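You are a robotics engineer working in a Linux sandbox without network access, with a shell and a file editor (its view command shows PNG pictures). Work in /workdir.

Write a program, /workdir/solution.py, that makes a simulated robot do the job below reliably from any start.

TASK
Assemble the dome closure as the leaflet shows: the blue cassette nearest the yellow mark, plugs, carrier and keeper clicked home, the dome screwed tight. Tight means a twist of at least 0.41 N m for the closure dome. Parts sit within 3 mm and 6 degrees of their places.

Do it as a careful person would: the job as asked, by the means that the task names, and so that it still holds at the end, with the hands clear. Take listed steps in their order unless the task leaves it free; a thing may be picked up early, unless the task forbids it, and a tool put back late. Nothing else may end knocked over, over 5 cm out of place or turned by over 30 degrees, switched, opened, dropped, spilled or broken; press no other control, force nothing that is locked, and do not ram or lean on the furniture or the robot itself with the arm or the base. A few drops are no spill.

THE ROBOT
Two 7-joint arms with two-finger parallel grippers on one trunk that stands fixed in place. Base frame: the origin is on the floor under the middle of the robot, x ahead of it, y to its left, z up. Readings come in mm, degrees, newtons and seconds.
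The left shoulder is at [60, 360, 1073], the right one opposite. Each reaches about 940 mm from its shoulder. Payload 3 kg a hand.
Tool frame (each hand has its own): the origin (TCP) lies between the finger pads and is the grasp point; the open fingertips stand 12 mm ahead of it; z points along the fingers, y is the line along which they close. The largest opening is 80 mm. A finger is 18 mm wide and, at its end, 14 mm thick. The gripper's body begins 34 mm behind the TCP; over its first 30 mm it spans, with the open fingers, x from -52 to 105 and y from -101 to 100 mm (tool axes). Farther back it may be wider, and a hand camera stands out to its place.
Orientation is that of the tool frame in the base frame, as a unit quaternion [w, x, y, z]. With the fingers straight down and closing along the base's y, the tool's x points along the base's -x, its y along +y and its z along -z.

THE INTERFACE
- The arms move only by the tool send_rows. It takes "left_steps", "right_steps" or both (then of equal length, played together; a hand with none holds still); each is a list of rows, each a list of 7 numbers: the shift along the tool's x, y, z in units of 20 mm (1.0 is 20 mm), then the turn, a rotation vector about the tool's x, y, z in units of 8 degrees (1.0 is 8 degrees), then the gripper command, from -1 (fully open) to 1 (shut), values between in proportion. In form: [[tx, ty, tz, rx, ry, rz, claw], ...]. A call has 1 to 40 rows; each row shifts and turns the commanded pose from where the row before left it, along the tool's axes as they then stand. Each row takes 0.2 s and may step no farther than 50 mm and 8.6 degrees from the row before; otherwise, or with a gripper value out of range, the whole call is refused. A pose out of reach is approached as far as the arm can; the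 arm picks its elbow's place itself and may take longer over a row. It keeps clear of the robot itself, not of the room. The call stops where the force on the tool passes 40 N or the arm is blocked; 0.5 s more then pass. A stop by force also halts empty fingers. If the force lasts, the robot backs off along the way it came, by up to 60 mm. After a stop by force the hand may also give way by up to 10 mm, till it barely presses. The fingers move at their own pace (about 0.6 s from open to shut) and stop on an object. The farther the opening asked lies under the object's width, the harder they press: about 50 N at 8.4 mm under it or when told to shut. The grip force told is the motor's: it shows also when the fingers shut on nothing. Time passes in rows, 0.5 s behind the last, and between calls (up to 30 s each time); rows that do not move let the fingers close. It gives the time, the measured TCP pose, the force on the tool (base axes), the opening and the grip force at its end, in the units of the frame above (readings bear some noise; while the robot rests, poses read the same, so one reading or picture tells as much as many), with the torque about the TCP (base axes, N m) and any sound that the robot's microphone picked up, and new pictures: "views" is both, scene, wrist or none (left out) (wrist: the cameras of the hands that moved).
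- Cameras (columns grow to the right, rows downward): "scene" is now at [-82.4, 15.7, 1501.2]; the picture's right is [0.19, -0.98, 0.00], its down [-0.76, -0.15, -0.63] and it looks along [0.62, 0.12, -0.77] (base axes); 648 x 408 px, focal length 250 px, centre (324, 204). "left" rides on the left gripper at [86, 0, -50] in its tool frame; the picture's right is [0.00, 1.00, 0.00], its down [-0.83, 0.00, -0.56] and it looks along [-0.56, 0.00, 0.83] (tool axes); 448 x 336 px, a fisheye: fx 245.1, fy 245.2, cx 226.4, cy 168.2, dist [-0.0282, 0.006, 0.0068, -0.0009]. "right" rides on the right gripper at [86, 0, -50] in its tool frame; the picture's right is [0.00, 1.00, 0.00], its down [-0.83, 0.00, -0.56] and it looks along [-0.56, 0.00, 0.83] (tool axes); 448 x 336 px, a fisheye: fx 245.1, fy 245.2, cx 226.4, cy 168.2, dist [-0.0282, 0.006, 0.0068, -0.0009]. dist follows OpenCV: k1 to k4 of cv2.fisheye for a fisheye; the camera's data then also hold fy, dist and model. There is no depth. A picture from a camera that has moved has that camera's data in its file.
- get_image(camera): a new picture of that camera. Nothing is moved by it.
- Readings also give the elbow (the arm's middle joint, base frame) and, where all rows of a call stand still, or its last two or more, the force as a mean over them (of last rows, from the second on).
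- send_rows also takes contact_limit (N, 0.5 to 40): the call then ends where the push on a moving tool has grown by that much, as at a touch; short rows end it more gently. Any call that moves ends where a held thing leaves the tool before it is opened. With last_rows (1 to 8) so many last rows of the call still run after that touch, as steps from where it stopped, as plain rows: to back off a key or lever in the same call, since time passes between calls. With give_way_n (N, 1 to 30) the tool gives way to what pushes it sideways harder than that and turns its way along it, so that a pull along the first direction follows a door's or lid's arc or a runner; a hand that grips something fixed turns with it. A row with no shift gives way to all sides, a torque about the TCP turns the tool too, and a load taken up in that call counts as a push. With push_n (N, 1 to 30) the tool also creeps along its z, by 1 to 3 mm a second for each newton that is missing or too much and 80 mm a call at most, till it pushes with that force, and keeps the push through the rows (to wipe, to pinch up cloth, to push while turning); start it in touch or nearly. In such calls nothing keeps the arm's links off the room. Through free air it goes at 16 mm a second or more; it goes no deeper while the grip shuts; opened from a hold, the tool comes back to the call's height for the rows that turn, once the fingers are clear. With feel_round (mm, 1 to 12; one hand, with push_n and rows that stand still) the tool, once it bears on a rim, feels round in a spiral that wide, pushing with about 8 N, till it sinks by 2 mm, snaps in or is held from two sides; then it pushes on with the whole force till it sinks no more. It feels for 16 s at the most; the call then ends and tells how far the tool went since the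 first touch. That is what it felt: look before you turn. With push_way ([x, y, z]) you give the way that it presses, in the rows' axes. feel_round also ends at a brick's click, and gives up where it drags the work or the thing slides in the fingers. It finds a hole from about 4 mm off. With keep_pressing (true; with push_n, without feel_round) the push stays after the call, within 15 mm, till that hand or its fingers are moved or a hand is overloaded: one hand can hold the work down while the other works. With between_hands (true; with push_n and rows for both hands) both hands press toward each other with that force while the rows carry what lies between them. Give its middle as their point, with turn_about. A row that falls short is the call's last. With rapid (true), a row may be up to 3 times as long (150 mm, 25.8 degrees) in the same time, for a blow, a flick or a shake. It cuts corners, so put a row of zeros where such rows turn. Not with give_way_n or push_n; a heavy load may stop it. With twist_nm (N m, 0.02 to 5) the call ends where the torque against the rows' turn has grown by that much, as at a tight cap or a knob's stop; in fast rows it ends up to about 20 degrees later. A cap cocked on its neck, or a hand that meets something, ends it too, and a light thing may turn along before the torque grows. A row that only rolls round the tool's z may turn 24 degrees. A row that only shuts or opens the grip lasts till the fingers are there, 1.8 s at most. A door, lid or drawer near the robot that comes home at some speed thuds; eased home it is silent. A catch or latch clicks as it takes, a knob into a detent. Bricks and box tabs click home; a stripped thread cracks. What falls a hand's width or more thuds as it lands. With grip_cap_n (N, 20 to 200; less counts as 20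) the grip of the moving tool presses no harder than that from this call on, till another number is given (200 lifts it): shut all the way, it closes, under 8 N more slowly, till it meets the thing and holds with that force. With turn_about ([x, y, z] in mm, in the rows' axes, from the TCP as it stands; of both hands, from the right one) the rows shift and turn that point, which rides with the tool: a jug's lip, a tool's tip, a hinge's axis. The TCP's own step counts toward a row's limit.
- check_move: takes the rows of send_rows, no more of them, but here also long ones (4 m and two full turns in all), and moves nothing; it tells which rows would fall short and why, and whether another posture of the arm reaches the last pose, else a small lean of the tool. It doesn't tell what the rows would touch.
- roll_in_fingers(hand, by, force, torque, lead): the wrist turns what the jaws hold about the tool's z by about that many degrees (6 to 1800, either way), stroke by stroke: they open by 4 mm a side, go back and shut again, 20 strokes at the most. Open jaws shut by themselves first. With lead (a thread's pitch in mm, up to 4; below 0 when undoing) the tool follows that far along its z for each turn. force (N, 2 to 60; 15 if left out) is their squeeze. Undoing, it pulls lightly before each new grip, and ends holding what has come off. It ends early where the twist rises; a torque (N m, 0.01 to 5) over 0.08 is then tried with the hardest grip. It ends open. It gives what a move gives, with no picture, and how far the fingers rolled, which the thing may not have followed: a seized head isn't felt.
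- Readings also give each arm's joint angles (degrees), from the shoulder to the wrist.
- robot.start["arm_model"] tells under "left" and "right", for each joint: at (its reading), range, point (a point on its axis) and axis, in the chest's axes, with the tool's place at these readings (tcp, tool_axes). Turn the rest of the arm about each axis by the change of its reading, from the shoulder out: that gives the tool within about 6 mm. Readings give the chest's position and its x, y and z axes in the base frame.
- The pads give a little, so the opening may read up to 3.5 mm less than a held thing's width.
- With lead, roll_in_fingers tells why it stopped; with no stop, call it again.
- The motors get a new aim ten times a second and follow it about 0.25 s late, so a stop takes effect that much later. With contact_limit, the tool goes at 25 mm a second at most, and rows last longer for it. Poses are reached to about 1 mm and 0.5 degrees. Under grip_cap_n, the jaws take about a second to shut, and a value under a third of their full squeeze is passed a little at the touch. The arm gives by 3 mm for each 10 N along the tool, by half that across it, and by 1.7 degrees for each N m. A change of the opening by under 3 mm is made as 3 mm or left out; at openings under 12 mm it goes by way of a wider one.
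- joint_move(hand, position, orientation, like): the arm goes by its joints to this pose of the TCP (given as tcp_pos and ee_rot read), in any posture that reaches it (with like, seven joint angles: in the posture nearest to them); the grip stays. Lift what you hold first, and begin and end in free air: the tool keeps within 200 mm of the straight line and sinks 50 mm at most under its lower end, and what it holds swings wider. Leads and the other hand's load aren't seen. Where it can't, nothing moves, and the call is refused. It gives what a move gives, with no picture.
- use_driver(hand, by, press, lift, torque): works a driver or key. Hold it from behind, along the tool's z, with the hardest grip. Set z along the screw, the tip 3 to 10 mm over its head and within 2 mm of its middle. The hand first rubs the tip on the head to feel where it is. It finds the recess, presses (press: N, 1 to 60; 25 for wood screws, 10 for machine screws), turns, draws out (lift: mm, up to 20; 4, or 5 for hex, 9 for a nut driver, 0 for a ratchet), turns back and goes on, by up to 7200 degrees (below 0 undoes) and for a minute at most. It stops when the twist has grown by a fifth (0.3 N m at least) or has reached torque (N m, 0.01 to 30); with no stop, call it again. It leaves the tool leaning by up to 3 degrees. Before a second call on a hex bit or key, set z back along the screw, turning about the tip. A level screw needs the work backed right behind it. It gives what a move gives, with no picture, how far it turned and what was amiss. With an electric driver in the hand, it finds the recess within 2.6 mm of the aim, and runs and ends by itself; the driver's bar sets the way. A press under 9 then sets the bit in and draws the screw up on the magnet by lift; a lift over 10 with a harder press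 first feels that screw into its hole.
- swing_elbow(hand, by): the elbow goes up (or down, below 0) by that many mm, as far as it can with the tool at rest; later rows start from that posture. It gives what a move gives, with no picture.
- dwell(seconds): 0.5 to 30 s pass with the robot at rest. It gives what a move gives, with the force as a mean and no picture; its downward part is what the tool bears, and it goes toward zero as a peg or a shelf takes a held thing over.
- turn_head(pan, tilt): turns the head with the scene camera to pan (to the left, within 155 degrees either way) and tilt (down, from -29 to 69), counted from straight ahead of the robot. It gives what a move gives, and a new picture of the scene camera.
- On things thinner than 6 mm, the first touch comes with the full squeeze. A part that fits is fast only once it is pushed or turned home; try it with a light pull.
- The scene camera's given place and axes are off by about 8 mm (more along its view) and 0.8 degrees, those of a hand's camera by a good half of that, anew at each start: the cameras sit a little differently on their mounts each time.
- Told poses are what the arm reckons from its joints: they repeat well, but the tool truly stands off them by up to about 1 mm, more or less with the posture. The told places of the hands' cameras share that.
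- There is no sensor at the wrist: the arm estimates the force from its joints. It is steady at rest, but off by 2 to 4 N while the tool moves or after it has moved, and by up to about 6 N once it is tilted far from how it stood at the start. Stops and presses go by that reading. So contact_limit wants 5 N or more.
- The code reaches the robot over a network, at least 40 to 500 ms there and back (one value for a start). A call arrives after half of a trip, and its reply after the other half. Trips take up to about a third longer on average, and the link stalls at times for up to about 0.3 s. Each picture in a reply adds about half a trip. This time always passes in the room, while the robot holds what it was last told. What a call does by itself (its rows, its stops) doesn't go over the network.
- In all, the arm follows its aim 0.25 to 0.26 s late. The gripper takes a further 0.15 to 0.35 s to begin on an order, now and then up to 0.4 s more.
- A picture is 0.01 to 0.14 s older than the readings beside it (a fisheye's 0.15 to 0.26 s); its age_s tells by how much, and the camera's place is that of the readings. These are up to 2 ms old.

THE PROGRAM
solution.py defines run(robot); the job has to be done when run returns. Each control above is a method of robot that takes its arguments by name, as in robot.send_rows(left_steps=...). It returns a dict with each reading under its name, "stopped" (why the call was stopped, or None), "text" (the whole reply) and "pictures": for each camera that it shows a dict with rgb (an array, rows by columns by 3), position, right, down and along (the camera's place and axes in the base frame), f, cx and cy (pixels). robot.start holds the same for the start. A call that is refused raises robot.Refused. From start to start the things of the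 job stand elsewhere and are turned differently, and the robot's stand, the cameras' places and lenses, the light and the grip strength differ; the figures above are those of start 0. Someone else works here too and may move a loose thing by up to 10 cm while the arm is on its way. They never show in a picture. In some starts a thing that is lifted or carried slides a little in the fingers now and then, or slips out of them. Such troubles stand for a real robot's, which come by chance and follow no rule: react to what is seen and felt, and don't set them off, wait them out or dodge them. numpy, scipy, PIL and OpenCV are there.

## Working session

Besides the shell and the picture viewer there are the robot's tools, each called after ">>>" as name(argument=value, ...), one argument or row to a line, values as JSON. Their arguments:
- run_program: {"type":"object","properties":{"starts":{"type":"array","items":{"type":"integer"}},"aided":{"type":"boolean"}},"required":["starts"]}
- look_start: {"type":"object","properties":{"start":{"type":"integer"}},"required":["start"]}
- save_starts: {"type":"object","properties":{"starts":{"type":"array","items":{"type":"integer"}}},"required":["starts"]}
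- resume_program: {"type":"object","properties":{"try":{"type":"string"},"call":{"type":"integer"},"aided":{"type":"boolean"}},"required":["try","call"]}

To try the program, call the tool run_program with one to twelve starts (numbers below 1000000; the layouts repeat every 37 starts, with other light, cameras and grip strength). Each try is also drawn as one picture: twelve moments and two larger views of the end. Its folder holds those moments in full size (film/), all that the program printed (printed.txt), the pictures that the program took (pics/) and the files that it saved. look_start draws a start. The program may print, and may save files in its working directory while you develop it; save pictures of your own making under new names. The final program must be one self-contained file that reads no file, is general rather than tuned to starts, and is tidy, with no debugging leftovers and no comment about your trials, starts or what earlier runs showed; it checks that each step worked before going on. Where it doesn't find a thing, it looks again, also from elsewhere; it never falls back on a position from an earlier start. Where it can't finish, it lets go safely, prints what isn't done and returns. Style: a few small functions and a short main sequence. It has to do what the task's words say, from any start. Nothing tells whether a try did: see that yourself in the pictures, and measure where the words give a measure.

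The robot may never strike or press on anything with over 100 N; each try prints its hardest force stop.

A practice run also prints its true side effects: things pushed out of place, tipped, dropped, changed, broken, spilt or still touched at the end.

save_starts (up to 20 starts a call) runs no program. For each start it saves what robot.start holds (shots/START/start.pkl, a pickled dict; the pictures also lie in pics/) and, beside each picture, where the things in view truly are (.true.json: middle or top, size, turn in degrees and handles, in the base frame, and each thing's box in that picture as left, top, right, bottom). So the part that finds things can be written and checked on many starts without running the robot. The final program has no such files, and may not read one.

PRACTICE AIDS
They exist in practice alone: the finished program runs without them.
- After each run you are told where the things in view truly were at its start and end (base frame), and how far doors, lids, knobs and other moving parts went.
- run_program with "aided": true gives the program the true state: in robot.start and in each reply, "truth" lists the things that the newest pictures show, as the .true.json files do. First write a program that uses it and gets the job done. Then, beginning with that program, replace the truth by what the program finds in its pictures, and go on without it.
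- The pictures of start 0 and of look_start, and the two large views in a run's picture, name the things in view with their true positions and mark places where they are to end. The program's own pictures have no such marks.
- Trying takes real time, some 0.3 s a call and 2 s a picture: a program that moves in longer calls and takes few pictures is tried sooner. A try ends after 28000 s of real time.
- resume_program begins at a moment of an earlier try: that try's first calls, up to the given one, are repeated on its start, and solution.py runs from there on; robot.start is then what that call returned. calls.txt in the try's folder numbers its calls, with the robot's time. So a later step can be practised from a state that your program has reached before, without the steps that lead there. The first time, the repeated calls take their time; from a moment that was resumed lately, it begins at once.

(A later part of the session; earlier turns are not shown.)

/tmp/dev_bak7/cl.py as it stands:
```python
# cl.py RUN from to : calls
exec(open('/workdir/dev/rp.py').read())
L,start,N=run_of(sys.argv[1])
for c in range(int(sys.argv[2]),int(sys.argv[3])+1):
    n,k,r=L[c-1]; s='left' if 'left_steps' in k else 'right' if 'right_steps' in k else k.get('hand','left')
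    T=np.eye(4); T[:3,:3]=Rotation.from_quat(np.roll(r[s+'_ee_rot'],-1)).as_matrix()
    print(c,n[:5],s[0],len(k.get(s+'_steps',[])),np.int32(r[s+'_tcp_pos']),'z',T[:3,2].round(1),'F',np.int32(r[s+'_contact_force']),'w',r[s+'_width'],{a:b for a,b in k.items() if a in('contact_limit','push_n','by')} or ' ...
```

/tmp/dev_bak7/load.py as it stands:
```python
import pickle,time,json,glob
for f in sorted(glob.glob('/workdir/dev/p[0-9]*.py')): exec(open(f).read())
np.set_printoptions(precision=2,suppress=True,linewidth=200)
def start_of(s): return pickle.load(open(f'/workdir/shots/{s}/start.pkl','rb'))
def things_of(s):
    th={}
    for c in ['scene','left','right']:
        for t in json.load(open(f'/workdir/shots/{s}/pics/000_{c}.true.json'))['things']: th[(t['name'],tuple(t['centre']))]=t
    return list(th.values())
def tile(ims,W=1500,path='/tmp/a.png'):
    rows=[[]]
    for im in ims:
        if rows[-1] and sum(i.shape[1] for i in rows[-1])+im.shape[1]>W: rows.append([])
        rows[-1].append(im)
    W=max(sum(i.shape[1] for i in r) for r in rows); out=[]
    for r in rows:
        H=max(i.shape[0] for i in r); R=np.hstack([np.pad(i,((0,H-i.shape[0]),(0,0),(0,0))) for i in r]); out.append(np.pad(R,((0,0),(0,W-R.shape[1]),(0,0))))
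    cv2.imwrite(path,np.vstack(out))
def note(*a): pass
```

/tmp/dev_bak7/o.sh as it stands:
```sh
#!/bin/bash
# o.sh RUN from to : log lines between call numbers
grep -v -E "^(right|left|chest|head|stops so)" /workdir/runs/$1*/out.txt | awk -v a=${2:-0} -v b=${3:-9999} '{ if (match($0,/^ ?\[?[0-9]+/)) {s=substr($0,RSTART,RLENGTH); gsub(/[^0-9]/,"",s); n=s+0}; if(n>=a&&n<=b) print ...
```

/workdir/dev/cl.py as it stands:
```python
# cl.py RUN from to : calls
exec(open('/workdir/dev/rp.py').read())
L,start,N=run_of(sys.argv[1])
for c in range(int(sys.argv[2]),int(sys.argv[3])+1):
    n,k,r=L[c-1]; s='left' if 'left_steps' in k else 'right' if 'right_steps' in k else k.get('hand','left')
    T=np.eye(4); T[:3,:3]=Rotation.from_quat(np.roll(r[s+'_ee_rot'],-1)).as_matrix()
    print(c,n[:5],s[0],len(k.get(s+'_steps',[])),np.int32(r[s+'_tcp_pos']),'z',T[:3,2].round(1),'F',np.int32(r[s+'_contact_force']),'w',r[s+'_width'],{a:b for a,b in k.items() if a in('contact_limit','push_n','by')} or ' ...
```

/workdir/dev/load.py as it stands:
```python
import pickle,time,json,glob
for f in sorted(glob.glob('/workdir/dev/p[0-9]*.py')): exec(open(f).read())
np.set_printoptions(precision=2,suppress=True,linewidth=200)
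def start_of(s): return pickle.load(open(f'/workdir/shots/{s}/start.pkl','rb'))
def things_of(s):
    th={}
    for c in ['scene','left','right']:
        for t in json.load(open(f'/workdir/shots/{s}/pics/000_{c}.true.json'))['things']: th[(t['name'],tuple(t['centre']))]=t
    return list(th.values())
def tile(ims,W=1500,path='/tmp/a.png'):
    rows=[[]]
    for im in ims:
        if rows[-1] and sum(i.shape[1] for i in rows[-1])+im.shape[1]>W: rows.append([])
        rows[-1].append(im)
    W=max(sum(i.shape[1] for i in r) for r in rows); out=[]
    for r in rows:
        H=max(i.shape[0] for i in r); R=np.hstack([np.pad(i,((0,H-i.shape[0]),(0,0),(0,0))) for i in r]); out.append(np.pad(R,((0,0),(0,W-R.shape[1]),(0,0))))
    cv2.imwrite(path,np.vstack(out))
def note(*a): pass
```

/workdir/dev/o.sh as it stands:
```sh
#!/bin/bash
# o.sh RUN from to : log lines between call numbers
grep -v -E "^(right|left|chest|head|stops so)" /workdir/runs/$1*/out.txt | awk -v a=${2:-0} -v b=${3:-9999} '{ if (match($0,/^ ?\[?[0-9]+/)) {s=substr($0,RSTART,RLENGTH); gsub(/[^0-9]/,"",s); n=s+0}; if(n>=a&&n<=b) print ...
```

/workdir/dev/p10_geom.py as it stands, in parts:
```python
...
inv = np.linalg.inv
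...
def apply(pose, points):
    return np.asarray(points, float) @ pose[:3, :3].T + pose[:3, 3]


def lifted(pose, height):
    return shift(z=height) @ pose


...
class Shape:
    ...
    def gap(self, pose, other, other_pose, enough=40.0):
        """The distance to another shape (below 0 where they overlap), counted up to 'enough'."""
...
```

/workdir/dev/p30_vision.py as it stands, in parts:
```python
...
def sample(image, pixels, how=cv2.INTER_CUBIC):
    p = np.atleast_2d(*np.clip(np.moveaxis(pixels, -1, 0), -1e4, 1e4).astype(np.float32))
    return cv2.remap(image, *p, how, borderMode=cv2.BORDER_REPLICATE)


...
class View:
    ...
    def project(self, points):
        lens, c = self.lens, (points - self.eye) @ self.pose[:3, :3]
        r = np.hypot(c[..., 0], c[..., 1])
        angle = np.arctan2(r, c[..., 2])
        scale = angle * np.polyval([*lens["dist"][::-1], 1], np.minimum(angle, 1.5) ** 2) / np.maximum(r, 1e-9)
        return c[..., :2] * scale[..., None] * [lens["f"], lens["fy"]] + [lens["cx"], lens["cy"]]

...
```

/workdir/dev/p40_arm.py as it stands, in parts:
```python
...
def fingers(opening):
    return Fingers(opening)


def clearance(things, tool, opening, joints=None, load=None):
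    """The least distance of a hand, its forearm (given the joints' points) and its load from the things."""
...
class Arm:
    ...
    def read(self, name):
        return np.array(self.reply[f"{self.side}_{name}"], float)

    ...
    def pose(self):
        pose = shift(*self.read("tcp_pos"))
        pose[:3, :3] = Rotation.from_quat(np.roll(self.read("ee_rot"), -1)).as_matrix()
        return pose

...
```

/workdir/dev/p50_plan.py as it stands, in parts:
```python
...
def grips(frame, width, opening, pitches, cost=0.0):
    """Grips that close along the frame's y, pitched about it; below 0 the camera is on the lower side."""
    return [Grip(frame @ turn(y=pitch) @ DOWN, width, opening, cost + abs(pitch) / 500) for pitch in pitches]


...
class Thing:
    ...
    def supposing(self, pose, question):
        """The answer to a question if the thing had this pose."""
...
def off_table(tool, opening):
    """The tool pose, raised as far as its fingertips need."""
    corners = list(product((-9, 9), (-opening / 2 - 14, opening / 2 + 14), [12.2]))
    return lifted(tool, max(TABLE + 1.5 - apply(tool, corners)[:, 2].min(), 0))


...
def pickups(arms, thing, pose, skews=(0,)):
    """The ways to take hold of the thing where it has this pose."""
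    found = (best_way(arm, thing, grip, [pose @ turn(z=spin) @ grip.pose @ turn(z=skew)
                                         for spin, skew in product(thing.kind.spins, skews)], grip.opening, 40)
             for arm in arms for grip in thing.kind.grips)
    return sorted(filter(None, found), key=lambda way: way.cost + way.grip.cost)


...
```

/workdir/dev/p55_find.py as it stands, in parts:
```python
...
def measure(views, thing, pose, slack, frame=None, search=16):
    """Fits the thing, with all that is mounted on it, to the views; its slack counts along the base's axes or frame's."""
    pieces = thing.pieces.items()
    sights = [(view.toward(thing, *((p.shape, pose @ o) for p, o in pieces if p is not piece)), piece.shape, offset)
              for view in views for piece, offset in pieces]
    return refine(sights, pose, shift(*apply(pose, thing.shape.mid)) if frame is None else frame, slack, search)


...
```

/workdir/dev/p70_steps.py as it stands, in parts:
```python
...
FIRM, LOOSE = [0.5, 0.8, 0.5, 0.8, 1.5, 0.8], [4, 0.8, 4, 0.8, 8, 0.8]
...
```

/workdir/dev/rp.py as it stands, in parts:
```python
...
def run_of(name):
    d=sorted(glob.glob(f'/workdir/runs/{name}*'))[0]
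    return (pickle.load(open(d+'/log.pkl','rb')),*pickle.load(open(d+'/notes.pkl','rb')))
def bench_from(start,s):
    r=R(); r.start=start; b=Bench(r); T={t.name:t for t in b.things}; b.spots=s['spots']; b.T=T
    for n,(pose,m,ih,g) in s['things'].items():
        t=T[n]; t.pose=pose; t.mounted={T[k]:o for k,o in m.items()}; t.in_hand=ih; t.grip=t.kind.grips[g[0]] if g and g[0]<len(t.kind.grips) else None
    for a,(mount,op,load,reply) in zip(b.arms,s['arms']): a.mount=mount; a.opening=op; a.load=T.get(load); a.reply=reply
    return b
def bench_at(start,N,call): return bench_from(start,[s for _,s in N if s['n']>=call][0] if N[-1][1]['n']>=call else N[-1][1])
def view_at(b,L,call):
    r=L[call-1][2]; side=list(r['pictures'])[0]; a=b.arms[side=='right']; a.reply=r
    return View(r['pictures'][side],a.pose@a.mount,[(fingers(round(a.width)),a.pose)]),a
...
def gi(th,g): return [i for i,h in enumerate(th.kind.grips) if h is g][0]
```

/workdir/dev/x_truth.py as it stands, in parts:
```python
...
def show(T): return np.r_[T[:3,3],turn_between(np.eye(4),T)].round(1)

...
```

```bash
cd /workdir/dev; export OMP_NUM_THREADS=1 OPENBLAS_NUM_THREADS=1; python3 cl.py 034_start56 216 230 j; python3 cl.py 034_start56 246 254 j;  python3 cl.py 034_start56 274 284 j; ./o.sh 034_start56 394 800 170 | grep -E "PLAN|TROUBLE|again|CURVED" | grep -v -- "-4[56][09]\.[0-9] 11" | head -20; python3 - <<'E'
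import pickle
S=pickle.load(open('/workdir/runs/034_start56/notes.pkl','rb'))[0]; print(S['chest position'],S['left_tcp_pos'],S['right_tcp_pos'])
E
```

```text
216 send_ l 4 [ 564 -254  819] z [ 0.4 -0.6 -0.7] F [-1  0  0] w 14.3 {'contact_limit': 8}   [ 62  56  -9  80  80   6 -76]
217 send_ l 1 [ 565 -253  819] z [ 0.4 -0.6 -0.7] F [-1  0  0] w 14.3    [ 62  56  -9  80  80   6 -76]
218 send_ l 1 [ 565 -253  817] z [ 0.3 -0.6 -0.7] F [-2  0  2] w 14.3    [ 62  56  -9  80  80   6 -76]
219 send_ l 6 [ 565 -254  809] z [ 0.4 -0.6 -0.7] F [-2  2  2] w 14.3 {'contact_limit': 6} row 6 (left hand): the force on the tool changed by as much  [ 61  58  -7  78  81   5 -78]
220 send_ l 7 [ 565 -254  808] z [ 0.4 -0.6 -0.7] F [-2  3 11] w 14.3 {'push_n': 12}   [ 61  58  -7  78  82   5 -78]
221 send_ l 7 [ 565 -254  808] z [ 0.4 -0.6 -0.7] F [-6  5 21] w 14.3 {'push_n': 22}   [ 60  58  -6  78  82   4 -80]
222 send_ l 7 [ 565 -254  807] z [ 0.4 -0.6 -0.7] F [-6  7 29] w 14.3 {'push_n': 30}  snap [ 60  58  -5  77  83   4 -81]
223 send_ l 1 [ 566 -254  807] z [ 0.4 -0.6 -0.7] F [-1  1  1] w 25.3    [ 59  58  -5  77  83   4 -82]
224 send_ l 4 [ 547 -225  826] z [ 0.3 -0.6 -0.7] F [-1  0  1] w 25.3    [ 57  50  -1  87  90   2 -91]
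225 send_ l 1 [ 547 -225  826] z [ 0.3 -0.6 -0.7] F [-1  0  1] w 25.3    [ 57  50  -1  87  90   2 -91]
226 joint l 0 [ 456 -251  864] z [ 0.  -0.6 -0.8] F [-1  1  0] w 25.3    [ 47  39  12 100  65  15 -91]
227 joint l 0 [ 366 -277  901] z [-0.2 -0.4 -0.9] F [-2  0 -1] w 25.3    [ 61  33   0 100  34  36 -72]
228 send_ l 4 [ 376 -259  946] z [-0.2 -0.4 -0.9] F [-2  0  0] w 25.3    [ 60  27   0 102  33  39 -71]
229 send_ l 1 [ 376 -259  946] z [-0.2 -0.4 -0.9] F [-2  0  0] w 25.3    [ 60  27   0 102  33  39 -71]
230 joint l 0 [ 361 -114  983] z [-0.1 -0.3 -0.9] F [-2  0  1] w 25.3    [ 60   4  -4 131  29  34 -56]
246 joint r 0 [ 299 -460 1129] z [ 0.  0. -1.] F [0 1 0] w 80.1    [-23 -57   0 155   0  81 -23]
247 send_ r 1 [ 299 -460 1129] z [ 0.  0. -1.] F [0 1 0] w 80.1 {'contact_limit': 12}   [-23 -56   0 155   0  81 -23]
248 send_ l 1 [ 300  459 1130] z [-0.  0. -1.] F [-2 -1  0] w 25.3    [ -7 -58 -10 155  -9  82 -11]
249 joint l 0 [ 293  308 1092] z [ 0.   0.1 -1. ] F [-2  0 -1] w 25.3    [ 12 -61   1 163  -1  79 -14]
250 joint l 0 [ 287  157 1053] z [ 0.   0.1 -1. ] F [-4 -1  0] w 25.3    [ 45 -43   0 159  -5  66 -11]
251 joint l 0 [ 281    5 1016] z [ 0.1  0.1 -1. ] F [-2  0  0] w 25.3    [ 55 -17   4 145  -4  53 -26]
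252 joint l 0 [ 274 -146  977] z [ 0.1  0.  -1. ] F [-2 -1 -1] w 25.3    [ 59   7   8 123  -6  50 -48]
253 send_ l 4 [ 273 -147 1027] z [ 0.  0. -1.] F [-1 -1  0] w 25.3    [ 59   3   9 121  -4  56 -49]
254 send_ l 1 [ 272 -147 1027] z [ 0.1  0.  -1. ] F [-1  0  0] w 25.3    [ 59   3   9 121  -4  56 -49]
274 joint l 0 [ 294  152 1054] z [ 0.   0.1 -1. ] F [-3 -2  0] w 25.3    [ 22 -44  20 158  10  65  -1]
275 joint l 0 [ 291    0 1016] z [ 0.   0.1 -1. ] F [-3  0  0] w 25.3    [ 58 -15   0 144  -5  53   8]
276 joint l 0 [ 288 -154  977] z [ 0.  0. -1.] F [-2  0  0] w 25.3    [ 61   9   5 121  -5  50  -1]
277 joint l 0 [ 285 -307  939] z [ 0.  0. -1.] F [-3 -1  0] w 25.3    [ 67  35   4  87  -3  57 -16]
278 send_ l 1 [ 287 -306  940] z [-0. -0. -1.] F [-2 -1  0] w 25.3 {'contact_limit': 12}   [ 67  34   5  88  -3  57 -17]
279 send_ l 1 [ 287 -306  940] z [-0. -0. -1.] F [-2 -1  0] w 80.1    [ 67  34   5  88  -3  57 -17]
280 send_ l 1 [ 287 -306  940] z [-0. -0. -1.] F [-2 -1  0] w 80.1    [ 67  34   5  88  -3  57 -17]
281 send_ l 1 [ 287 -306  940] z [-0. -0. -1.] F [-2 -1  0] w 80.1    [ 67  34   5  88  -3  57 -17]
282 send_ l 4 [ 287 -306  990] z [-0. -0. -1.] F [-2  0  0] w 80.1    [ 66  31   5  85  -3  62 -17]
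283 send_ l 1 [ 287 -306  990] z [-0. -0. -1.] F [-2  0  0] w 80.1    [ 66  31   5  85  -3  62 -17]
284 joint l 0 [ 289 -152 1017] z [ 0.1  0.  -1. ] F [-2  0  0] w 80.1    [ 64   5   2 119  -4  55  -2]
 394 PLAN second plug left [9] 2.9 [417.6 -252.4 748. 100.8 41.8 -100.8]
 418 PLAN second plug left [0] 1.6 direct
 455 PLAN carrier left [0] 1.4 direct
 525 PLAN green cassette right [0] 0.6 direct
 565 PLAN orange cassette right [0] 0.8 direct
 596 PLAN blue cassette right [0] 0.8 direct
keeper: it found no way there; nothing moved; trying again
[632] TROUBLE [287.2 -228.2 971.4] F[-4. -0. 1.] w80.1 
keeper: it found no way there; nothing moved; trying again
[658] TROUBLE [288.8 -236.1 971.3] F[-3. 0. 0.] w80.1 
[658] TROUBLE [299.7 -459. 1129.9] F[-1. -0. -2.] w79.6 
keeper: it found no way there; nothing moved; trying again
[684] TROUBLE [289. -220.4 971.4] F[-1. 0. 1.] w80.1 
keeper: it found no way there; nothing moved; trying again
[710] TROUBLE [295.3 -243.4 971.7] F[-3. -1. -1.] w80.1 
keeper: it found no way there; nothing moved; trying again
[736] TROUBLE [304. -245.1 972. ] F[-2. 1. -1.] w80.1 
[736] TROUBLE [300.8 -460. 1129.8] F[-1. 1. -1.] w79.6 
keeper: it found no way there; nothing moved; trying again
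[762] TROUBLE [317.8 -236.4 970.9] F[-2. 0. 0.] w80.1 
[-0.1, -0.1, 1073.0] [407.5, -48.0, 1069.9] [364.4, -434.7, 1073.9]
```

```bash
cd /workdir/dev; export OMP_NUM_THREADS=1 OPENBLAS_NUM_THREADS=1; cat > v4.py <<'E'
exec(open('rp.py').read())
L,start,N=run_of('034_start55'); ims=[]
for call,name in ((327,'green cassette'),(336,'green cassette'),(510,'orange cassette')):
    b=bench_at(start,N,call+ (call==510)); c=b.T[name]; v,a=view_at(b,L,call)
    e=apply(inv(c.pose),v.eye); y=3*np.sign(e[1])
    X,Z=np.meshgrid(np.arange(-32,32,0.15),np.arange(88,-8,-0.15))
    P=apply(c.pose,np.dstack([X,X*0+y,Z]))
    ims.append(sample(v.lens['rgb'][...,::-1].copy(),v.project(P)))
cv2.imwrite('/tmp/a.png',np.hstack(ims))
b=bench_at(start,N,511); c=b.T['orange cassette']
t=off_table(c.pose@c.kind.grips[2].pose,64)
for o in c.others: print(o.name,clearance([o],t,64))
print(clearance([],t,64), fingers(64).gap(t,c.shape,c.pose))
k=b.keeper
print(k.supposing(lifted(k.pose,-1000),lambda:pickups(b.arms,c,c.pose)))
E
python3 v4.py
```

```text
leaflet 12.261915708431161
base -0.45829941816668907
dome 12.261915708431161
green cassette 12.261915708431161
blue cassette 12.261915708431161
stand 12.261915708431161
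carrier 12.261915708431161
ring -1.7161767892027981
keeper -1.4400758177331952
first plug 3.7281146928756357
second plug 12.261915708431161
12.261915708431161 6.999301047151974
[]
```

View /tmp/a.png

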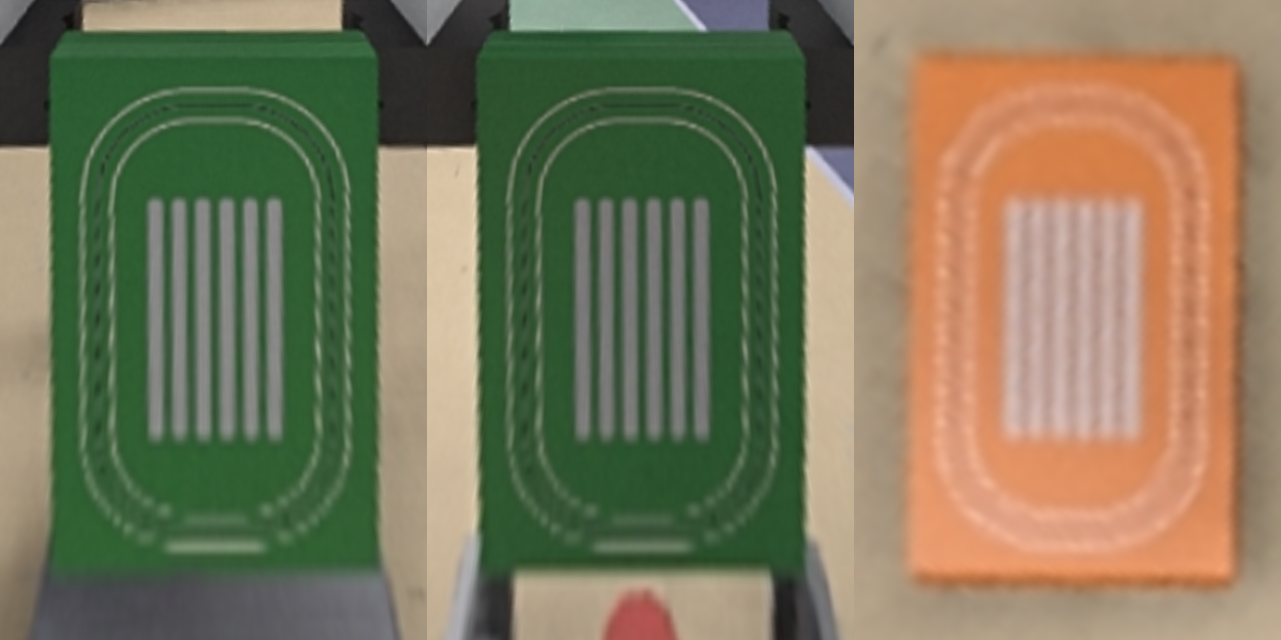

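```bash
cd /workdir/dev; export OMP_NUM_THREADS=1 OPENBLAS_NUM_THREADS=1; cat > v5.py <<'E'
exec(open('rp.py').read())
res={}
for d in sorted(glob.glob(f'/workdir/runs/{sys.argv[1]}*')):
    L,start,N=run_of(d.split('/')[-1])
    for rec,s in N:
        if isinstance(rec,tuple) and rec[1]=='held':
            b=bench_from(start,s); v,a=view_at(b,L,s['n']); th=b.T[rec[0]]; pose=rec[3]; tr=rec[4]
            firm=measure([v],th,pose,FIRM,a.pose)
            if firm.count<=30 or not tr: continue
            f1,f2=(measure([v],th,pose,sl,a.pose) for sl in (LOOSE,[4,0.8,4,0.8,8,4]))
            e=lambda q:np.linalg.norm(apply(q,th.shape.mid)-tr[0]['centre']).round(1)
            dd=lambda q:show(inv(a.pose)@q@inv(pose)@a.pose)
            res.setdefault(th.name.split()[-1],[]).append([firm.quality,f1.quality,f2.quality,e(pose),e(f1.pose),e(f2.pose),abs(dd(f2.pose)[5])])
            if f2.quality>firm.quality+0.2 or f1.quality>firm.quality+0.2 or firm.quality<0.4:
                print(d[-2:],s['n'],th.name,'g',gi(th,th.grip),'firm q%.2f'%firm.quality,e(pose),'| loose q%.2f'%f1.quality,e(f1.pose),'| q%.2f'%f2.quality,e(f2.pose),dd(f2.pose),flush=True)
for k,r in res.items(): print(k,len(r),np.median(r,0).round(2),np.percentile(r,90,0).round(2))
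E
python3 v5.py 034
```

```text
39 313 green cassette g 0 firm q0.48 6.7 | loose q0.77 1.7 | q0.66 3.5 [-0.4 -0.   3.1 -0.   1.3  0.2]
43 124 first plug g 0 firm q0.49 1.0 | loose q0.81 1.8 | q0.82 1.9 [-0.8  0.   1.1 -0.  -1.5  0.1]
43 160 second plug g 0 firm q0.24 1.9 | loose q0.31 1.9 | q0.28 1.8 [ 0.3  0.1  0.5 -0.  -1.6  0.4]
43 245 second plug g 0 firm q0.44 0.9 | loose q0.77 1.5 | q0.75 1.5 [-0.4 -0.   0.8  0.  -2.4 -0.1]
52 246 carrier g 2 firm q0.24 27.5 | loose q0.40 27.0 | q0.40 26.9 [-1.5  0.1 -0.   0.1 -1.1  0.2]
52 420 keeper g 2 firm q0.38 1.2 | loose q0.67 2.3 | q0.67 2.2 [-1.4 -0.2  0.9 -0.  -2.9 -0.2]
53 214 first plug g 0 firm q0.51 2.0 | loose q0.76 1.2 | q0.79 1.3 [-0.9  0.   2.5  0.  -2.9 -0.3]
53 242 second plug g 4 firm q0.31 1.8 | loose q0.64 1.7 | q0.64 1.7 [-0.6 -0.1 -0.8  0.   4.1 -0.2]
53 482 keeper g 1 firm q0.13 4.0 | loose q0.75 0.7 | q0.76 0.7 [-1.6  0.   4.3  0.  -0.9  0.3]
56 215 first plug g 0 firm q0.44 1.6 | loose q0.78 1.5 | q0.78 1.5 [-0.9 -0.2  2.   0.1 -3.  -1.2]
56 436 second plug g 0 firm q0.38 1.1 | loose q0.75 1.9 | q0.77 1.9 [-1.  -0.2  1.4  0.1 -2.9 -0.6]
56 475 carrier g 0 firm q0.38 0.9 | loose q0.52 0.2 | q0.51 0.3 [ 0.8 -0.1  0.8  0.3 -0.3  0.4]
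56 477 carrier g 0 firm q0.40 0.6 | loose q0.57 0.7 | q0.57 0.7 [ 0.8  0.1  0.7 -0.3 -0.5 -0.4]
56 510 carrier g 0 firm q0.38 1.1 | loose q0.59 0.5 | q0.58 0.5 [ 0.9  0.1  0.7 -0.3 -0.5 -0.5]
59 281 carrier g 1 firm q0.40 2.1 | loose q0.55 1.3 | q0.63 1.1 [ 0.2  0.1 -1.9  0.1 -0.2 -1.6]
ring 30 [0.69 0.7  0.7  1.1  0.95 0.95 0.2 ] [0.8  0.78 0.79 1.62 1.41 1.5  0.31]
plug 73 [0.76 0.78 0.79 1.   1.1  1.2  0.2 ] [0.86 0.86 0.86 1.68 2.1  2.1  0.88]
carrier 38 [0.57 0.61 0.63 1.1  0.85 0.9  0.4 ] [0.73 0.75 0.75 1.73 1.33 1.23 1.03]
cassette 96 [0.8  0.82 0.82 0.95 1.   1.   0.2 ] [0.87 0.88 0.87 1.5  1.6  1.45 0.95]
keeper 24 [0.65 0.67 0.67 1.15 0.8  0.8  0.25] [0.79 0.79 0.8  1.68 1.7  1.91 0.57]
dome 25 [0.65 0.68 0.67 1.4  1.   1.1  0.2 ] [0.75 0.76 0.76 2.24 1.5  1.72 0.5 ]
```

```bash
cd /workdir/dev; export OMP_NUM_THREADS=1 OPENBLAS_NUM_THREADS=1; grep -n -i -E "force stop|stopped|passed" ../runs/034_start40/out.txt | head -5 | cut -c1-200; python3 cl.py 034_start40 1 508 | grep -E "40 N|41 N|over|blocked" | head; for s in 39 43 52 53; do echo == $s; grep -B4 "trying again" ../runs/034_start$s/out.txt | sed -E 's/ +/ /g' | cut -c1-130; done
```

```text
41:[121] shove [596.9  96.1 807.6] F[-4. -3.  3.] w14.1 heard: snap | the force on the tool passed i
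164:[460] rolled [621.1 101.9 917.4] F[ 1.  0. -1.] w72.0 fingers rolled: 195.0 | strokes: 4 | stopped: the twist at the wrist rose to the torque asked for
== 39
 102 first plug tracked q0.54 n129 [-0.1 -0.5 0. -1.2 0. -0. ] E[-0. 1. -0.]
 105 first plug tracked q0.37 n129 [ 0.4 -0.5 -0. -0.6 0. -0. ] E[-0. 0. -0.]
 108 first plug held q0.77 n96 [-0.1 -0.5 -0.2 0.2 -0.2 -0. ] E[-0. -1. -0.]
 108 first plug loose q0.79 n97 [-0.4 -0.5 -0. 0.2 -0.2 -0. ] E[ 0. -1. -0.]
first plug: stopped (right hand): the held thing left the tool; the commanded pose is now the measured one; trying again
--
 400 blue cassette seated q0.71 n64 [ 0.1 0.4 -0.9 -0.4 -0.3 0. ] E[-0. 1. -1.]
 415 keeper found q0.79 n148 [-1.8 -0.1 0. -0. -0. 2.1] E[ 0. -1. -0.]
 415 PLAN keeper left [1] 2.0 [510. 0. 740. 0. 0. 180.]
 423 keeper tracked q0.01 n186 [ 0.3 -0.2 0. -0. -0. -0. ] E[66. 47. -0.]
keeper: the keeper isn't where it was; trying again
== 43
 154 second plug tracked q0.37 n144 [-1. -0.8 -0. 0.8 0. 0. ] E[-0. 0. -0.]
 157 second plug tracked q0.40 n138 [ 0.9 -0.3 -0. 1. -0. 0. ] E[ 1. -0. -0.]
 160 second plug held q0.24 n94 [ 0.1 -0. 0.1 -0. 0.1 0. ] E[-2. 0. 0.]
 160 second plug loose q0.31 n92 [ 0.1 0.1 0.8 -0.1 -1.5 0. ] E[-2. 1. -1.]
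second plug: the second plug isn't seen in the fingers as it was taken; trying again
== 52
[156] push22 [744.6 42.8 806.6] F[-8. -3. 20.] w14.2 heard: snap
 164 second plug found q0.82 n149 [ 1.4 1. 0. -9. 0. -0. ] E[ 1. -1. -0.]
 164 PLAN second plug right [0] 1.0 direct
 170 second plug tracked q0.02 n144 [-0.3 0. -0. 0. 0. 0. ] E[-23. 48. -0.]
second plug: the second plug isn't where it was; trying again
--
 467 dome seated q0.69 n85 [ 0.2 -0. -0.3 -0.1 0.1 -0. ] E[ 1. -1. -1.]
 467 SLIDE left [759.7 69.5 739.6 0.1 0.1 141.7] [510. 0. 740. 0. 0. 180.]
 482 base tracked q0.51 n203 [ 2. 0.5 0. 0. -0. 0. ] E[ 3. -1. -0.]
 485 base tracked q0.25 n301 [ 0.5 0. 0. 0. -0. -0.2] E[ 3. -1. -0.]
dome: the base isn't where it was; trying again
== 53
 92 mark [ 0.51 -0.01]
 99 ring found q0.85 n348 [ 0.4 0.2 0. -0. 0. -0. ] E[ 1. -0. -0.]
 99 PLAN ring left [0] 0.8 direct
 113 ring tracked q0.04 n331 [ 0.1 0.1 -0. -0. -0. 0. ] E[38. 70. -0.]
ring: the ring isn't where it was; trying again
```

```bash
cd /workdir/dev; export OMP_NUM_THREADS=1 OPENBLAS_NUM_THREADS=1; ./o.sh 034_start40 116 122 200 | grep "^\["; cat > ../solution.py <<'E'
import cv2, numpy as np
def run(robot):
    ims=[robot.turn_head(pan=p,tilt=35)['pictures']['scene']['rgb'] for p in (80,-80)]
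    cv2.imwrite('sides.png',np.hstack(ims)[...,::-1])
E
```

```text
[117] in (0, 0) [596.6 96.5 808.7] F[-0. -1. 0.] w14.2 touch 
[118] push12 [596.7 96.5 808.6] F[-4. -4. 11.] w14.2 
[119] push22 [596.7 96.5 808.4] F[-8. -6. 21.] w14.1 
[120] push30 [596.8 96.6 808.3] F[-11. -8. 29.] w14.1 
[121] shove [596.9 96.1 807.6] F[-4. -3. 3.] w14.1 heard: snap | the force on the tool passed i
```

>>> run_program(
  starts=[37,40,43,46,49,52,56,59,62,65,68,71],
  aided=true,
)

```text
start 37: the program ran to its end; ended at 5 s after 2 calls; force stops 0; side effects: none; picture: runs/035_start37/film.png
truly, at the start (base frame, mm): closure base middle [559.0, 185.0, 766.0], turned -32.0 degrees; blue splice cassette middle [454.0, 367.0, 788.0], turned -22.0 degrees; orange splice cassette middle [469.0, 406.0, 788.0], turned -22.0 degrees; green splice cassette middle [438.0, 328.0, 788.0], turned -22.0 degrees; sealing ring middle [660.0, -31.0, 744.0], turned 150.0 degrees; port plug middle [697.0, 210.0, 748.0], turned 79.0 degrees; port plug middle [502.0, 49.0, 748.0], turned -75.0 degrees; cassette carrier middle [357.0, 234.0, 755.0], turned -170.0 degrees; cassette keeper middle [799.0, 14.0, 747.0], turned 18.0 degrees; closure dome middle [877.0, 117.0, 787.0], turned -97.0 degrees; slotted stand middle [454.0, 367.0, 753.0], turned -22.0 degrees; leaflet middle [884.0, 409.0, 873.0], turned -43.0 degrees
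truly, at the end (base frame, mm): closure base middle [559.0, 185.0, 766.0], turned -32.0 degrees; blue splice cassette middle [454.0, 367.0, 788.0], turned -22.0 degrees; orange splice cassette middle [469.0, 406.0, 788.0], turned -22.0 degrees; green splice cassette middle [438.0, 328.0, 788.0], turned -22.0 degrees; sealing ring middle [660.0, -31.0, 744.0], turned 150.0 degrees; port plug middle [697.0, 210.0, 748.0], turned 79.0 degrees; port plug middle [502.0, 49.0, 748.0], turned -75.0 degrees; cassette carrier middle [357.0, 234.0, 755.0], turned -170.0 degrees; cassette keeper middle [799.0, 14.0, 747.0], turned 18.0 degrees; closure dome middle [877.0, 117.0, 787.0], turned -97.0 degrees; slotted stand middle [454.0, 367.0, 753.0], turned -22.0 degrees; leaflet middle [884.0, 409.0, 873.0], turned -43.0 degrees

start 40: the program ran to its end; ended at 5 s after 2 calls; force stops 0; side effects: none; picture: runs/035_start40/film.png
truly, at the start (base frame, mm): closure base middle [621.0, 102.0, 766.0], turned 89.0 degrees; blue splice cassette middle [443.0, 164.0, 788.0], turned -45.0 degrees; orange splice cassette middle [473.0, 194.0, 788.0], turned -45.0 degrees; green splice cassette middle [414.0, 134.0, 788.0], turned -45.0 degrees; sealing ring middle [715.0, -97.0, 744.0], turned 170.0 degrees; port plug middle [482.0, -9.0, 748.0], turned 143.0 degrees; port plug middle [529.0, 297.0, 748.0], turned 6.0 degrees; cassette carrier middle [356.0, 91.0, 755.0], turned 45.0 degrees; cassette keeper middle [616.0, -151.0, 747.0], turned -27.0 degrees; closure dome middle [818.0, -13.0, 787.0], turned 122.0 degrees; slotted stand middle [443.0, 164.0, 753.0], turned -45.0 degrees; leaflet middle [832.0, 289.0, 873.0], turned -45.0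 degrees
truly, at the end (base frame, mm): closure base middle [621.0, 102.0, 766.0], turned 89.0 degrees; blue splice cassette middle [443.0, 164.0, 788.0], turned -45.0 degrees; orange splice cassette middle [473.0, 194.0, 788.0], turned -45.0 degrees; green splice cassette middle [414.0, 134.0, 788.0], turned -45.0 degrees; sealing ring middle [715.0, -97.0, 744.0], turned 170.0 degrees; port plug middle [482.0, -9.0, 748.0], turned 143.0 degrees; port plug middle [529.0, 297.0, 748.0], turned 6.0 degrees; cassette carrier middle [356.0, 91.0, 755.0], turned 45.0 degrees; cassette keeper middle [616.0, -151.0, 747.0], turned -27.0 degrees; closure dome middle [818.0, -13.0, 787.0], turned 122.0 degrees; slotted stand middle [443.0, 164.0, 753.0], turned -45.0 degrees; leaflet middle [832.0, 289.0, 873.0], turned -45.0 degrees

start 43: the program ran to its end; ended at 5 s after 2 calls; force stops 0; side effects: none; picture: runs/035_start43/film.png
truly, at the start (base frame, mm): closure base middle [688.0, 65.0, 766.0], turned -48.0 degrees; blue splice cassette middle [512.0, 178.0, 788.0], turned -82.0 degrees; orange splice cassette middle [554.0, 184.0, 788.0], turned -82.0 degrees; green splice cassette middle [470.0, 173.0, 788.0], turned -82.0 degrees; sealing ring middle [671.0, -173.0, 744.0], turned -5.0 degrees; port plug middle [410.0, 132.0, 748.0], turned 98.0 degrees; port plug middle [902.0, -143.0, 748.0], turned 61.0 degrees; cassette carrier middle [580.0, -102.0, 755.0], turned 140.0 degrees; cassette keeper middle [538.0, 30.0, 747.0], turned 18.0 degrees; closure dome middle [866.0, -26.0, 787.0], turned -134.0 degrees; slotted stand middle [512.0, 178.0, 753.0], turned -82.0 degrees
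truly, at the end (base frame, mm): closure base middle [688.0, 65.0, 766.0], turned -48.0 degrees; blue splice cassette middle [512.0, 178.0, 788.0], turned -82.0 degrees; orange splice cassette middle [554.0, 184.0, 788.0], turned -82.0 degrees; green splice cassette middle [470.0, 173.0, 788.0], turned -82.0 degrees; sealing ring middle [671.0, -173.0, 744.0], turned -5.0 degrees; port plug middle [410.0, 132.0, 748.0], turned 98.0 degrees; port plug middle [902.0, -143.0, 748.0], turned 61.0 degrees; cassette carrier middle [580.0, -102.0, 755.0], turned 140.0 degrees; cassette keeper middle [538.0, 30.0, 747.0], turned 18.0 degrees; closure dome middle [866.0, -26.0, 787.0], turned -134.0 degrees; slotted stand middle [512.0, 178.0, 753.0], turned -82.0 degrees

start 46: the program ran to its end; ended at 5 s after 2 calls; force stops 0; side effects: none; picture: runs/035_start46/film.png
truly, at the start (base frame, mm): closure base middle [589.0, 64.0, 766.0], turned 64.0 degrees; blue splice cassette middle [429.0, 176.0, 788.0], turned -47.0 degrees; orange splice cassette middle [460.0, 205.0, 788.0], turned -47.0 degrees; green splice cassette middle [399.0, 147.0, 788.0], turned -47.0 degrees; sealing ring middle [717.0, -196.0, 744.0], turned 67.0 degrees; port plug middle [688.0, -1.0, 748.0], turned -3.0 degrees; port plug middle [459.0, -22.0, 748.0], turned -94.0 degrees; cassette carrier middle [533.0, 341.0, 755.0], turned -30.0 degrees; cassette keeper middle [769.0, -79.0, 747.0], turned -104.0 degrees; closure dome middle [907.0, -4.0, 787.0], turned 45.0 degrees; slotted stand middle [429.0, 176.0, 753.0], turned -47.0 degrees; leaflet middle [820.0, 346.0, 873.0], turned -35.0 degrees
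truly, at the end (base frame, mm): closure base middle [589.0, 64.0, 766.0], turned 64.0 degrees; blue splice cassette middle [429.0, 176.0, 788.0], turned -47.0 degrees; orange splice cassette middle [460.0, 205.0, 788.0], turned -47.0 degrees; green splice cassette middle [399.0, 147.0, 788.0], turned -47.0 degrees; sealing ring middle [717.0, -196.0, 744.0], turned 67.0 degrees; port plug middle [688.0, -1.0, 748.0], turned -3.0 degrees; port plug middle [459.0, -22.0, 748.0], turned -94.0 degrees; cassette carrier middle [533.0, 341.0, 755.0], turned -30.0 degrees; cassette keeper middle [769.0, -79.0, 747.0], turned -104.0 degrees; closure dome middle [907.0, -4.0, 787.0], turned 45.0 degrees; slotted stand middle [429.0, 176.0, 753.0], turned -47.0 degrees; leaflet middle [820.0, 346.0, 873.0], turned -35.0 degrees

start 49: the program ran to its end; ended at 6 s after 2 calls; force stops 0; side effects: none; picture: runs/035_start49/film.png
truly, at the start (base frame, mm): closure base middle [677.0, -1.0, 766.0], turned -136.0 degrees; blue splice cassette middle [559.0, 199.0, 788.0], turned -83.0 degrees; orange splice cassette middle [601.0, 204.0, 788.0], turned -83.0 degrees; green splice cassette middle [517.0, 195.0, 788.0], turned -83.0 degrees; sealing ring middle [566.0, -158.0, 744.0], turned 17.0 degrees; port plug middle [668.0, 133.0, 748.0], turned -59.0 degrees; port plug middle [460.0, 86.0, 748.0], turned 81.0 degrees; cassette carrier middle [755.0, 134.0, 755.0], turned 107.0 degrees; cassette keeper middle [513.0, 8.0, 747.0], turned -105.0 degrees; closure dome middle [791.0, -232.0, 787.0], turned 117.0 degrees; slotted stand middle [559.0, 199.0, 753.0], turned -83.0 degrees; leaflet middle [826.0, 296.0, 873.0], turned -43.0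 degrees
truly, at the end (base frame, mm): closure base middle [677.0, -1.0, 766.0], turned -136.0 degrees; blue splice cassette middle [559.0, 199.0, 788.0], turned -83.0 degrees; orange splice cassette middle [601.0, 204.0, 788.0], turned -83.0 degrees; green splice cassette middle [517.0, 195.0, 788.0], turned -83.0 degrees; sealing ring middle [566.0, -158.0, 744.0], turned 17.0 degrees; port plug middle [668.0, 133.0, 748.0], turned -59.0 degrees; port plug middle [460.0, 86.0, 748.0], turned 81.0 degrees; cassette carrier middle [755.0, 134.0, 755.0], turned 107.0 degrees; cassette keeper middle [513.0, 8.0, 747.0], turned -105.0 degrees; closure dome middle [791.0, -232.0, 787.0], turned 117.0 degrees; slotted stand middle [559.0, 199.0, 753.0], turned -83.0 degrees; leaflet middle [826.0, 296.0, 873.0], turned -43.0 degrees

start 52: the program ran to its end; ended at 6 s after 2 calls; force stops 0; side effects: none; picture: runs/035_start52/film.png
truly, at the start (base frame, mm): closure base middle [763.0, 75.0, 766.0], turned 141.0 degrees; blue splice cassette middle [625.0, 196.0, 788.0], turned -57.0 degrees; orange splice cassette middle [660.0, 219.0, 788.0], turned -57.0 degrees; green splice cassette middle [590.0, 173.0, 788.0], turned -57.0 degrees; sealing ring middle [827.0, -245.0, 744.0], turned -40.0 degrees; port plug middle [476.0, -74.0, 748.0], turned -38.0 degrees; port plug middle [563.0, -127.0, 748.0], turned 72.0 degrees; cassette carrier middle [449.0, 114.0, 755.0], turned 129.0 degrees; cassette keeper middle [735.0, -125.0, 747.0], turned 114.0 degrees; closure dome middle [923.0, -81.0, 787.0], turned 73.0 degrees; slotted stand middle [625.0, 196.0, 753.0], turned -57.0 degrees
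truly, at the end (base frame, mm): closure base middle [763.0, 75.0, 766.0], turned 141.0 degrees; blue splice cassette middle [625.0, 196.0, 788.0], turned -57.0 degrees; orange splice cassette middle [660.0, 219.0, 788.0], turned -57.0 degrees; green splice cassette middle [590.0, 173.0, 788.0], turned -57.0 degrees; sealing ring middle [827.0, -245.0, 744.0], turned -40.0 degrees; port plug middle [476.0, -74.0, 748.0], turned -38.0 degrees; port plug middle [563.0, -127.0, 748.0], turned 72.0 degrees; cassette carrier middle [449.0, 114.0, 755.0], turned 129.0 degrees; cassette keeper middle [735.0, -125.0, 747.0], turned 114.0 degrees; closure dome middle [923.0, -81.0, 787.0], turned 73.0 degrees; slotted stand middle [625.0, 196.0, 753.0], turned -57.0 degrees

start 56: the program ran to its end; ended at 6 s after 2 calls; force stops 0; side effects: none; picture: runs/035_start56/film.png
truly, at the start (base frame, mm): closure base middle [543.0, -271.0, 766.0], turned -74.0 degrees; blue splice cassette middle [586.0, -86.0, 788.0], turned -91.0 degrees; orange splice cassette middle [628.0, -87.0, 788.0], turned -91.0 degrees; green splice cassette middle [544.0, -85.0, 788.0], turned -91.0 degrees; sealing ring middle [417.0, -488.0, 744.0], turned 91.0 degrees; port plug middle [286.0, -288.0, 748.0], turned 51.0 degrees; port plug middle [598.0, -413.0, 748.0], turned 95.0 degrees; cassette carrier middle [360.0, -150.0, 755.0], turned -86.0 degrees; cassette keeper middle [304.0, -366.0, 747.0], turned -101.0 degrees; closure dome middle [582.0, -531.0, 787.0], turned 75.0 degrees; slotted stand middle [586.0, -86.0, 753.0], turned -91.0 degrees
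truly, at the end (base frame, mm): closure base middle [543.0, -271.0, 766.0], turned -74.0 degrees; blue splice cassette middle [586.0, -86.0, 788.0], turned -91.0 degrees; orange splice cassette middle [628.0, -87.0, 788.0], turned -91.0 degrees; green splice cassette middle [544.0, -85.0, 788.0], turned -91.0 degrees; sealing ring middle [417.0, -488.0, 744.0], turned 91.0 degrees; port plug middle [286.0, -288.0, 748.0], turned 51.0 degrees; port plug middle [598.0, -413.0, 748.0], turned 95.0 degrees; cassette carrier middle [360.0, -150.0, 755.0], turned -86.0 degrees; cassette keeper middle [304.0, -366.0, 747.0], turned -101.0 degrees; closure dome middle [582.0, -531.0, 787.0], turned 75.0 degrees; slotted stand middle [586.0, -86.0, 753.0], turned -91.0 degrees

start 59: the program ran to its end; ended at 5 s after 2 calls; force stops 0; side effects: none; picture: runs/035_start59/film.png
truly, at the start (base frame, mm): closure base middle [549.0, 68.0, 766.0], turned 5.0 degrees; blue splice cassette middle [535.0, 217.0, 788.0], turned -62.0 degrees; orange splice cassette middle [572.0, 236.0, 788.0], turned -62.0 degrees; green splice cassette middle [498.0, 197.0, 788.0], turned -62.0 degrees; sealing ring middle [400.0, -188.0, 744.0], turned 71.0 degrees; port plug middle [370.0, 22.0, 748.0], turned -79.0 degrees; port plug middle [613.0, -228.0, 748.0], turned 108.0 degrees; cassette carrier middle [407.0, 189.0, 755.0], turned 96.0 degrees; cassette keeper middle [309.0, 58.0, 747.0], turned 49.0 degrees; closure dome middle [590.0, -96.0, 787.0], turned -13.0 degrees; slotted stand middle [535.0, 217.0, 753.0], turned -62.0 degrees; leaflet middle [812.0, 71.0, 873.0], turned -105.0 degrees
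truly, at the end (base frame, mm): closure base middle [549.0, 68.0, 766.0], turned 5.0 degrees; blue splice cassette middle [535.0, 217.0, 788.0], turned -62.0 degrees; orange splice cassette middle [572.0, 236.0, 788.0], turned -62.0 degrees; green splice cassette middle [498.0, 197.0, 788.0], turned -62.0 degrees; sealing ring middle [400.0, -188.0, 744.0], turned 71.0 degrees; port plug middle [370.0, 22.0, 748.0], turned -79.0 degrees; port plug middle [613.0, -228.0, 748.0], turned 108.0 degrees; cassette carrier middle [407.0, 189.0, 755.0], turned 96.0 degrees; cassette keeper middle [309.0, 58.0, 747.0], turned 49.0 degrees; closure dome middle [590.0, -96.0, 787.0], turned -13.0 degrees; slotted stand middle [535.0, 217.0, 753.0], turned -62.0 degrees; leaflet middle [812.0, 71.0, 873.0], turned -105.0 degrees

start 62: the program ran to its end; ended at 5 s after 2 calls; force stops 0; side effects: none; picture: runs/035_start62/film.png
truly, at the start (base frame, mm): closure base middle [679.0, 17.0, 766.0], turned -48.0 degrees; blue splice cassette middle [616.0, 191.0, 788.0], turned -62.0 degrees; orange splice cassette middle [653.0, 211.0, 788.0], turned -62.0 degrees; green splice cassette middle [579.0, 171.0, 788.0], turned -62.0 degrees; sealing ring middle [542.0, -60.0, 744.0], turned -150.0 degrees; port plug middle [782.0, -195.0, 748.0], turned -161.0 degrees; port plug middle [835.0, 61.0, 748.0], turned -161.0 degrees; cassette carrier middle [469.0, 30.0, 755.0], turned -37.0 degrees; cassette keeper middle [706.0, -185.0, 747.0], turned -117.0 degrees; closure dome middle [876.0, -74.0, 812.0], turned -44.0 degrees; slotted stand middle [616.0, 191.0, 753.0], turned -62.0 degrees; leaflet middle [948.0, 208.0, 873.0], turned -35.0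 degrees
truly, at the end (base frame, mm): closure base middle [679.0, 17.0, 766.0], turned -48.0 degrees; blue splice cassette middle [616.0, 191.0, 788.0], turned -62.0 degrees; orange splice cassette middle [653.0, 211.0, 788.0], turned -62.0 degrees; green splice cassette middle [579.0, 171.0, 788.0], turned -62.0 degrees; sealing ring middle [542.0, -60.0, 744.0], turned -150.0 degrees; port plug middle [782.0, -195.0, 748.0], turned -161.0 degrees; port plug middle [835.0, 61.0, 748.0], turned -161.0 degrees; cassette carrier middle [469.0, 30.0, 755.0], turned -37.0 degrees; cassette keeper middle [706.0, -185.0, 747.0], turned -117.0 degrees; closure dome middle [876.0, -74.0, 812.0], turned -44.0 degrees; slotted stand middle [616.0, 191.0, 753.0], turned -62.0 degrees; leaflet middle [948.0, 208.0, 873.0], turned -35.0 degrees

start 65: the program ran to its end; ended at 5 s after 2 calls; force stops 0; side effects: none; picture: runs/035_start65/film.png
truly, at the start (base frame, mm): closure base middle [596.0, 96.0, 766.0], turned 134.0 degrees; blue splice cassette middle [461.0, 227.0, 788.0], turned -35.0 degrees; orange splice cassette middle [485.0, 262.0, 788.0], turned -35.0 degrees; green splice cassette middle [437.0, 193.0, 788.0], turned -35.0 degrees; sealing ring middle [608.0, -111.0, 744.0], turned 51.0 degrees; port plug middle [332.0, 81.0, 748.0], turned 111.0 degrees; port plug middle [697.0, -58.0, 748.0], turned -107.0 degrees; cassette carrier middle [515.0, -25.0, 755.0], turned -145.0 degrees; cassette keeper middle [454.0, 74.0, 747.0], turned -178.0 degrees; closure dome middle [788.0, 12.0, 787.0], turned 132.0 degrees; leaflet middle [723.0, 371.0, 873.0], turned -41.0 degrees; slotted stand middle [461.0, 227.0, 753.0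], turned -35.0 degrees
truly, at the end (base frame, mm): closure base middle [596.0, 96.0, 766.0], turned 134.0 degrees; blue splice cassette middle [461.0, 227.0, 788.0], turned -35.0 degrees; orange splice cassette middle [485.0, 262.0, 788.0], turned -35.0 degrees; green splice cassette middle [437.0, 193.0, 788.0], turned -35.0 degrees; sealing ring middle [608.0, -111.0, 744.0], turned 51.0 degrees; port plug middle [332.0, 81.0, 748.0], turned 111.0 degrees; port plug middle [697.0, -58.0, 748.0], turned -107.0 degrees; cassette carrier middle [515.0, -25.0, 755.0], turned -145.0 degrees; cassette keeper middle [454.0, 74.0, 747.0], turned -178.0 degrees; closure dome middle [788.0, 12.0, 787.0], turned 132.0 degrees; leaflet middle [723.0, 371.0, 873.0], turned -41.0 degrees; slotted stand middle [461.0, 227.0, 753.0], turned -35.0 degrees

start 68: the program ran to its end; ended at 5 s after 2 calls; force stops 0; side effects: none; picture: runs/035_start68/film.png
truly, at the start (base frame, mm): closure base middle [615.0, 119.0, 766.0], turned 66.0 degrees; blue splice cassette middle [459.0, 219.0, 788.0], turned -61.0 degrees; orange splice cassette middle [496.0, 239.0, 788.0], turned -61.0 degrees; green splice cassette middle [422.0, 198.0, 788.0], turned -61.0 degrees; sealing ring middle [615.0, -122.0, 744.0], turned 164.0 degrees; port plug middle [512.0, 348.0, 748.0], turned -3.0 degrees; port plug middle [550.0, 305.0, 748.0], turned 148.0 degrees; cassette carrier middle [377.0, 77.0, 755.0], turned -154.0 degrees; cassette keeper middle [481.0, -8.0, 747.0], turned 160.0 degrees; closure dome middle [820.0, -75.0, 787.0], turned -68.0 degrees; slotted stand middle [459.0, 219.0, 753.0], turned -61.0 degrees; leaflet middle [743.0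, 335.0, 873.0], turned -44.0 degrees
truly, at the end (base frame, mm): closure base middle [615.0, 119.0, 766.0], turned 66.0 degrees; blue splice cassette middle [459.0, 219.0, 788.0], turned -61.0 degrees; orange splice cassette middle [496.0, 239.0, 788.0], turned -61.0 degrees; green splice cassette middle [422.0, 198.0, 788.0], turned -61.0 degrees; sealing ring middle [615.0, -122.0, 744.0], turned 164.0 degrees; port plug middle [512.0, 348.0, 748.0], turned -3.0 degrees; port plug middle [550.0, 305.0, 748.0], turned 148.0 degrees; cassette carrier middle [377.0, 77.0, 755.0], turned -154.0 degrees; cassette keeper middle [481.0, -8.0, 747.0], turned 160.0 degrees; closure dome middle [820.0, -75.0, 787.0], turned -68.0 degrees; slotted stand middle [459.0, 219.0, 753.0], turned -61.0 degrees; leaflet middle [743.0, 335.0, 873.0], turned -44.0 degrees

start 71: the program ran to its end; ended at 6 s after 2 calls; force stops 0; side effects: none; picture: runs/035_start71/film.png
truly, at the start (base frame, mm): closure base middle [735.0, 89.0, 766.0], turned -44.0 degrees; blue splice cassette middle [461.0, 185.0, 788.0], turned -10.0 degrees; orange splice cassette middle [468.0, 226.0, 788.0], turned -10.0 degrees; green splice cassette middle [454.0, 144.0, 788.0], turned -10.0 degrees; sealing ring middle [679.0, -185.0, 744.0], turned -115.0 degrees; port plug middle [448.0, -11.0, 748.0], turned -66.0 degrees; port plug middle [714.0, -74.0, 748.0], turned -31.0 degrees; cassette carrier middle [602.0, -26.0, 755.0], turned 153.0 degrees; cassette keeper middle [417.0, 45.0, 747.0], turned -120.0 degrees; closure dome middle [852.0, -104.0, 787.0], turned -82.0 degrees; slotted stand middle [461.0, 185.0, 753.0], turned -10.0 degrees; leaflet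 middle [912.0, 247.0, 873.0], turned -53.0 degrees
truly, at the end (base frame, mm): closure base middle [735.0, 89.0, 766.0], turned -44.0 degrees; blue splice cassette middle [461.0, 185.0, 788.0], turned -10.0 degrees; orange splice cassette middle [468.0, 226.0, 788.0], turned -10.0 degrees; green splice cassette middle [454.0, 144.0, 788.0], turned -10.0 degrees; sealing ring middle [679.0, -185.0, 744.0], turned -115.0 degrees; port plug middle [448.0, -11.0, 748.0], turned -66.0 degrees; port plug middle [714.0, -74.0, 748.0], turned -31.0 degrees; cassette carrier middle [602.0, -26.0, 755.0], turned 153.0 degrees; cassette keeper middle [417.0, 45.0, 747.0], turned -120.0 degrees; closure dome middle [852.0, -104.0, 787.0], turned -82.0 degrees; slotted stand middle [461.0, 185.0, 753.0], turned -10.0 degrees; leaflet middle [912.0, 247.0, 873.0], turned -53.0 degrees
```

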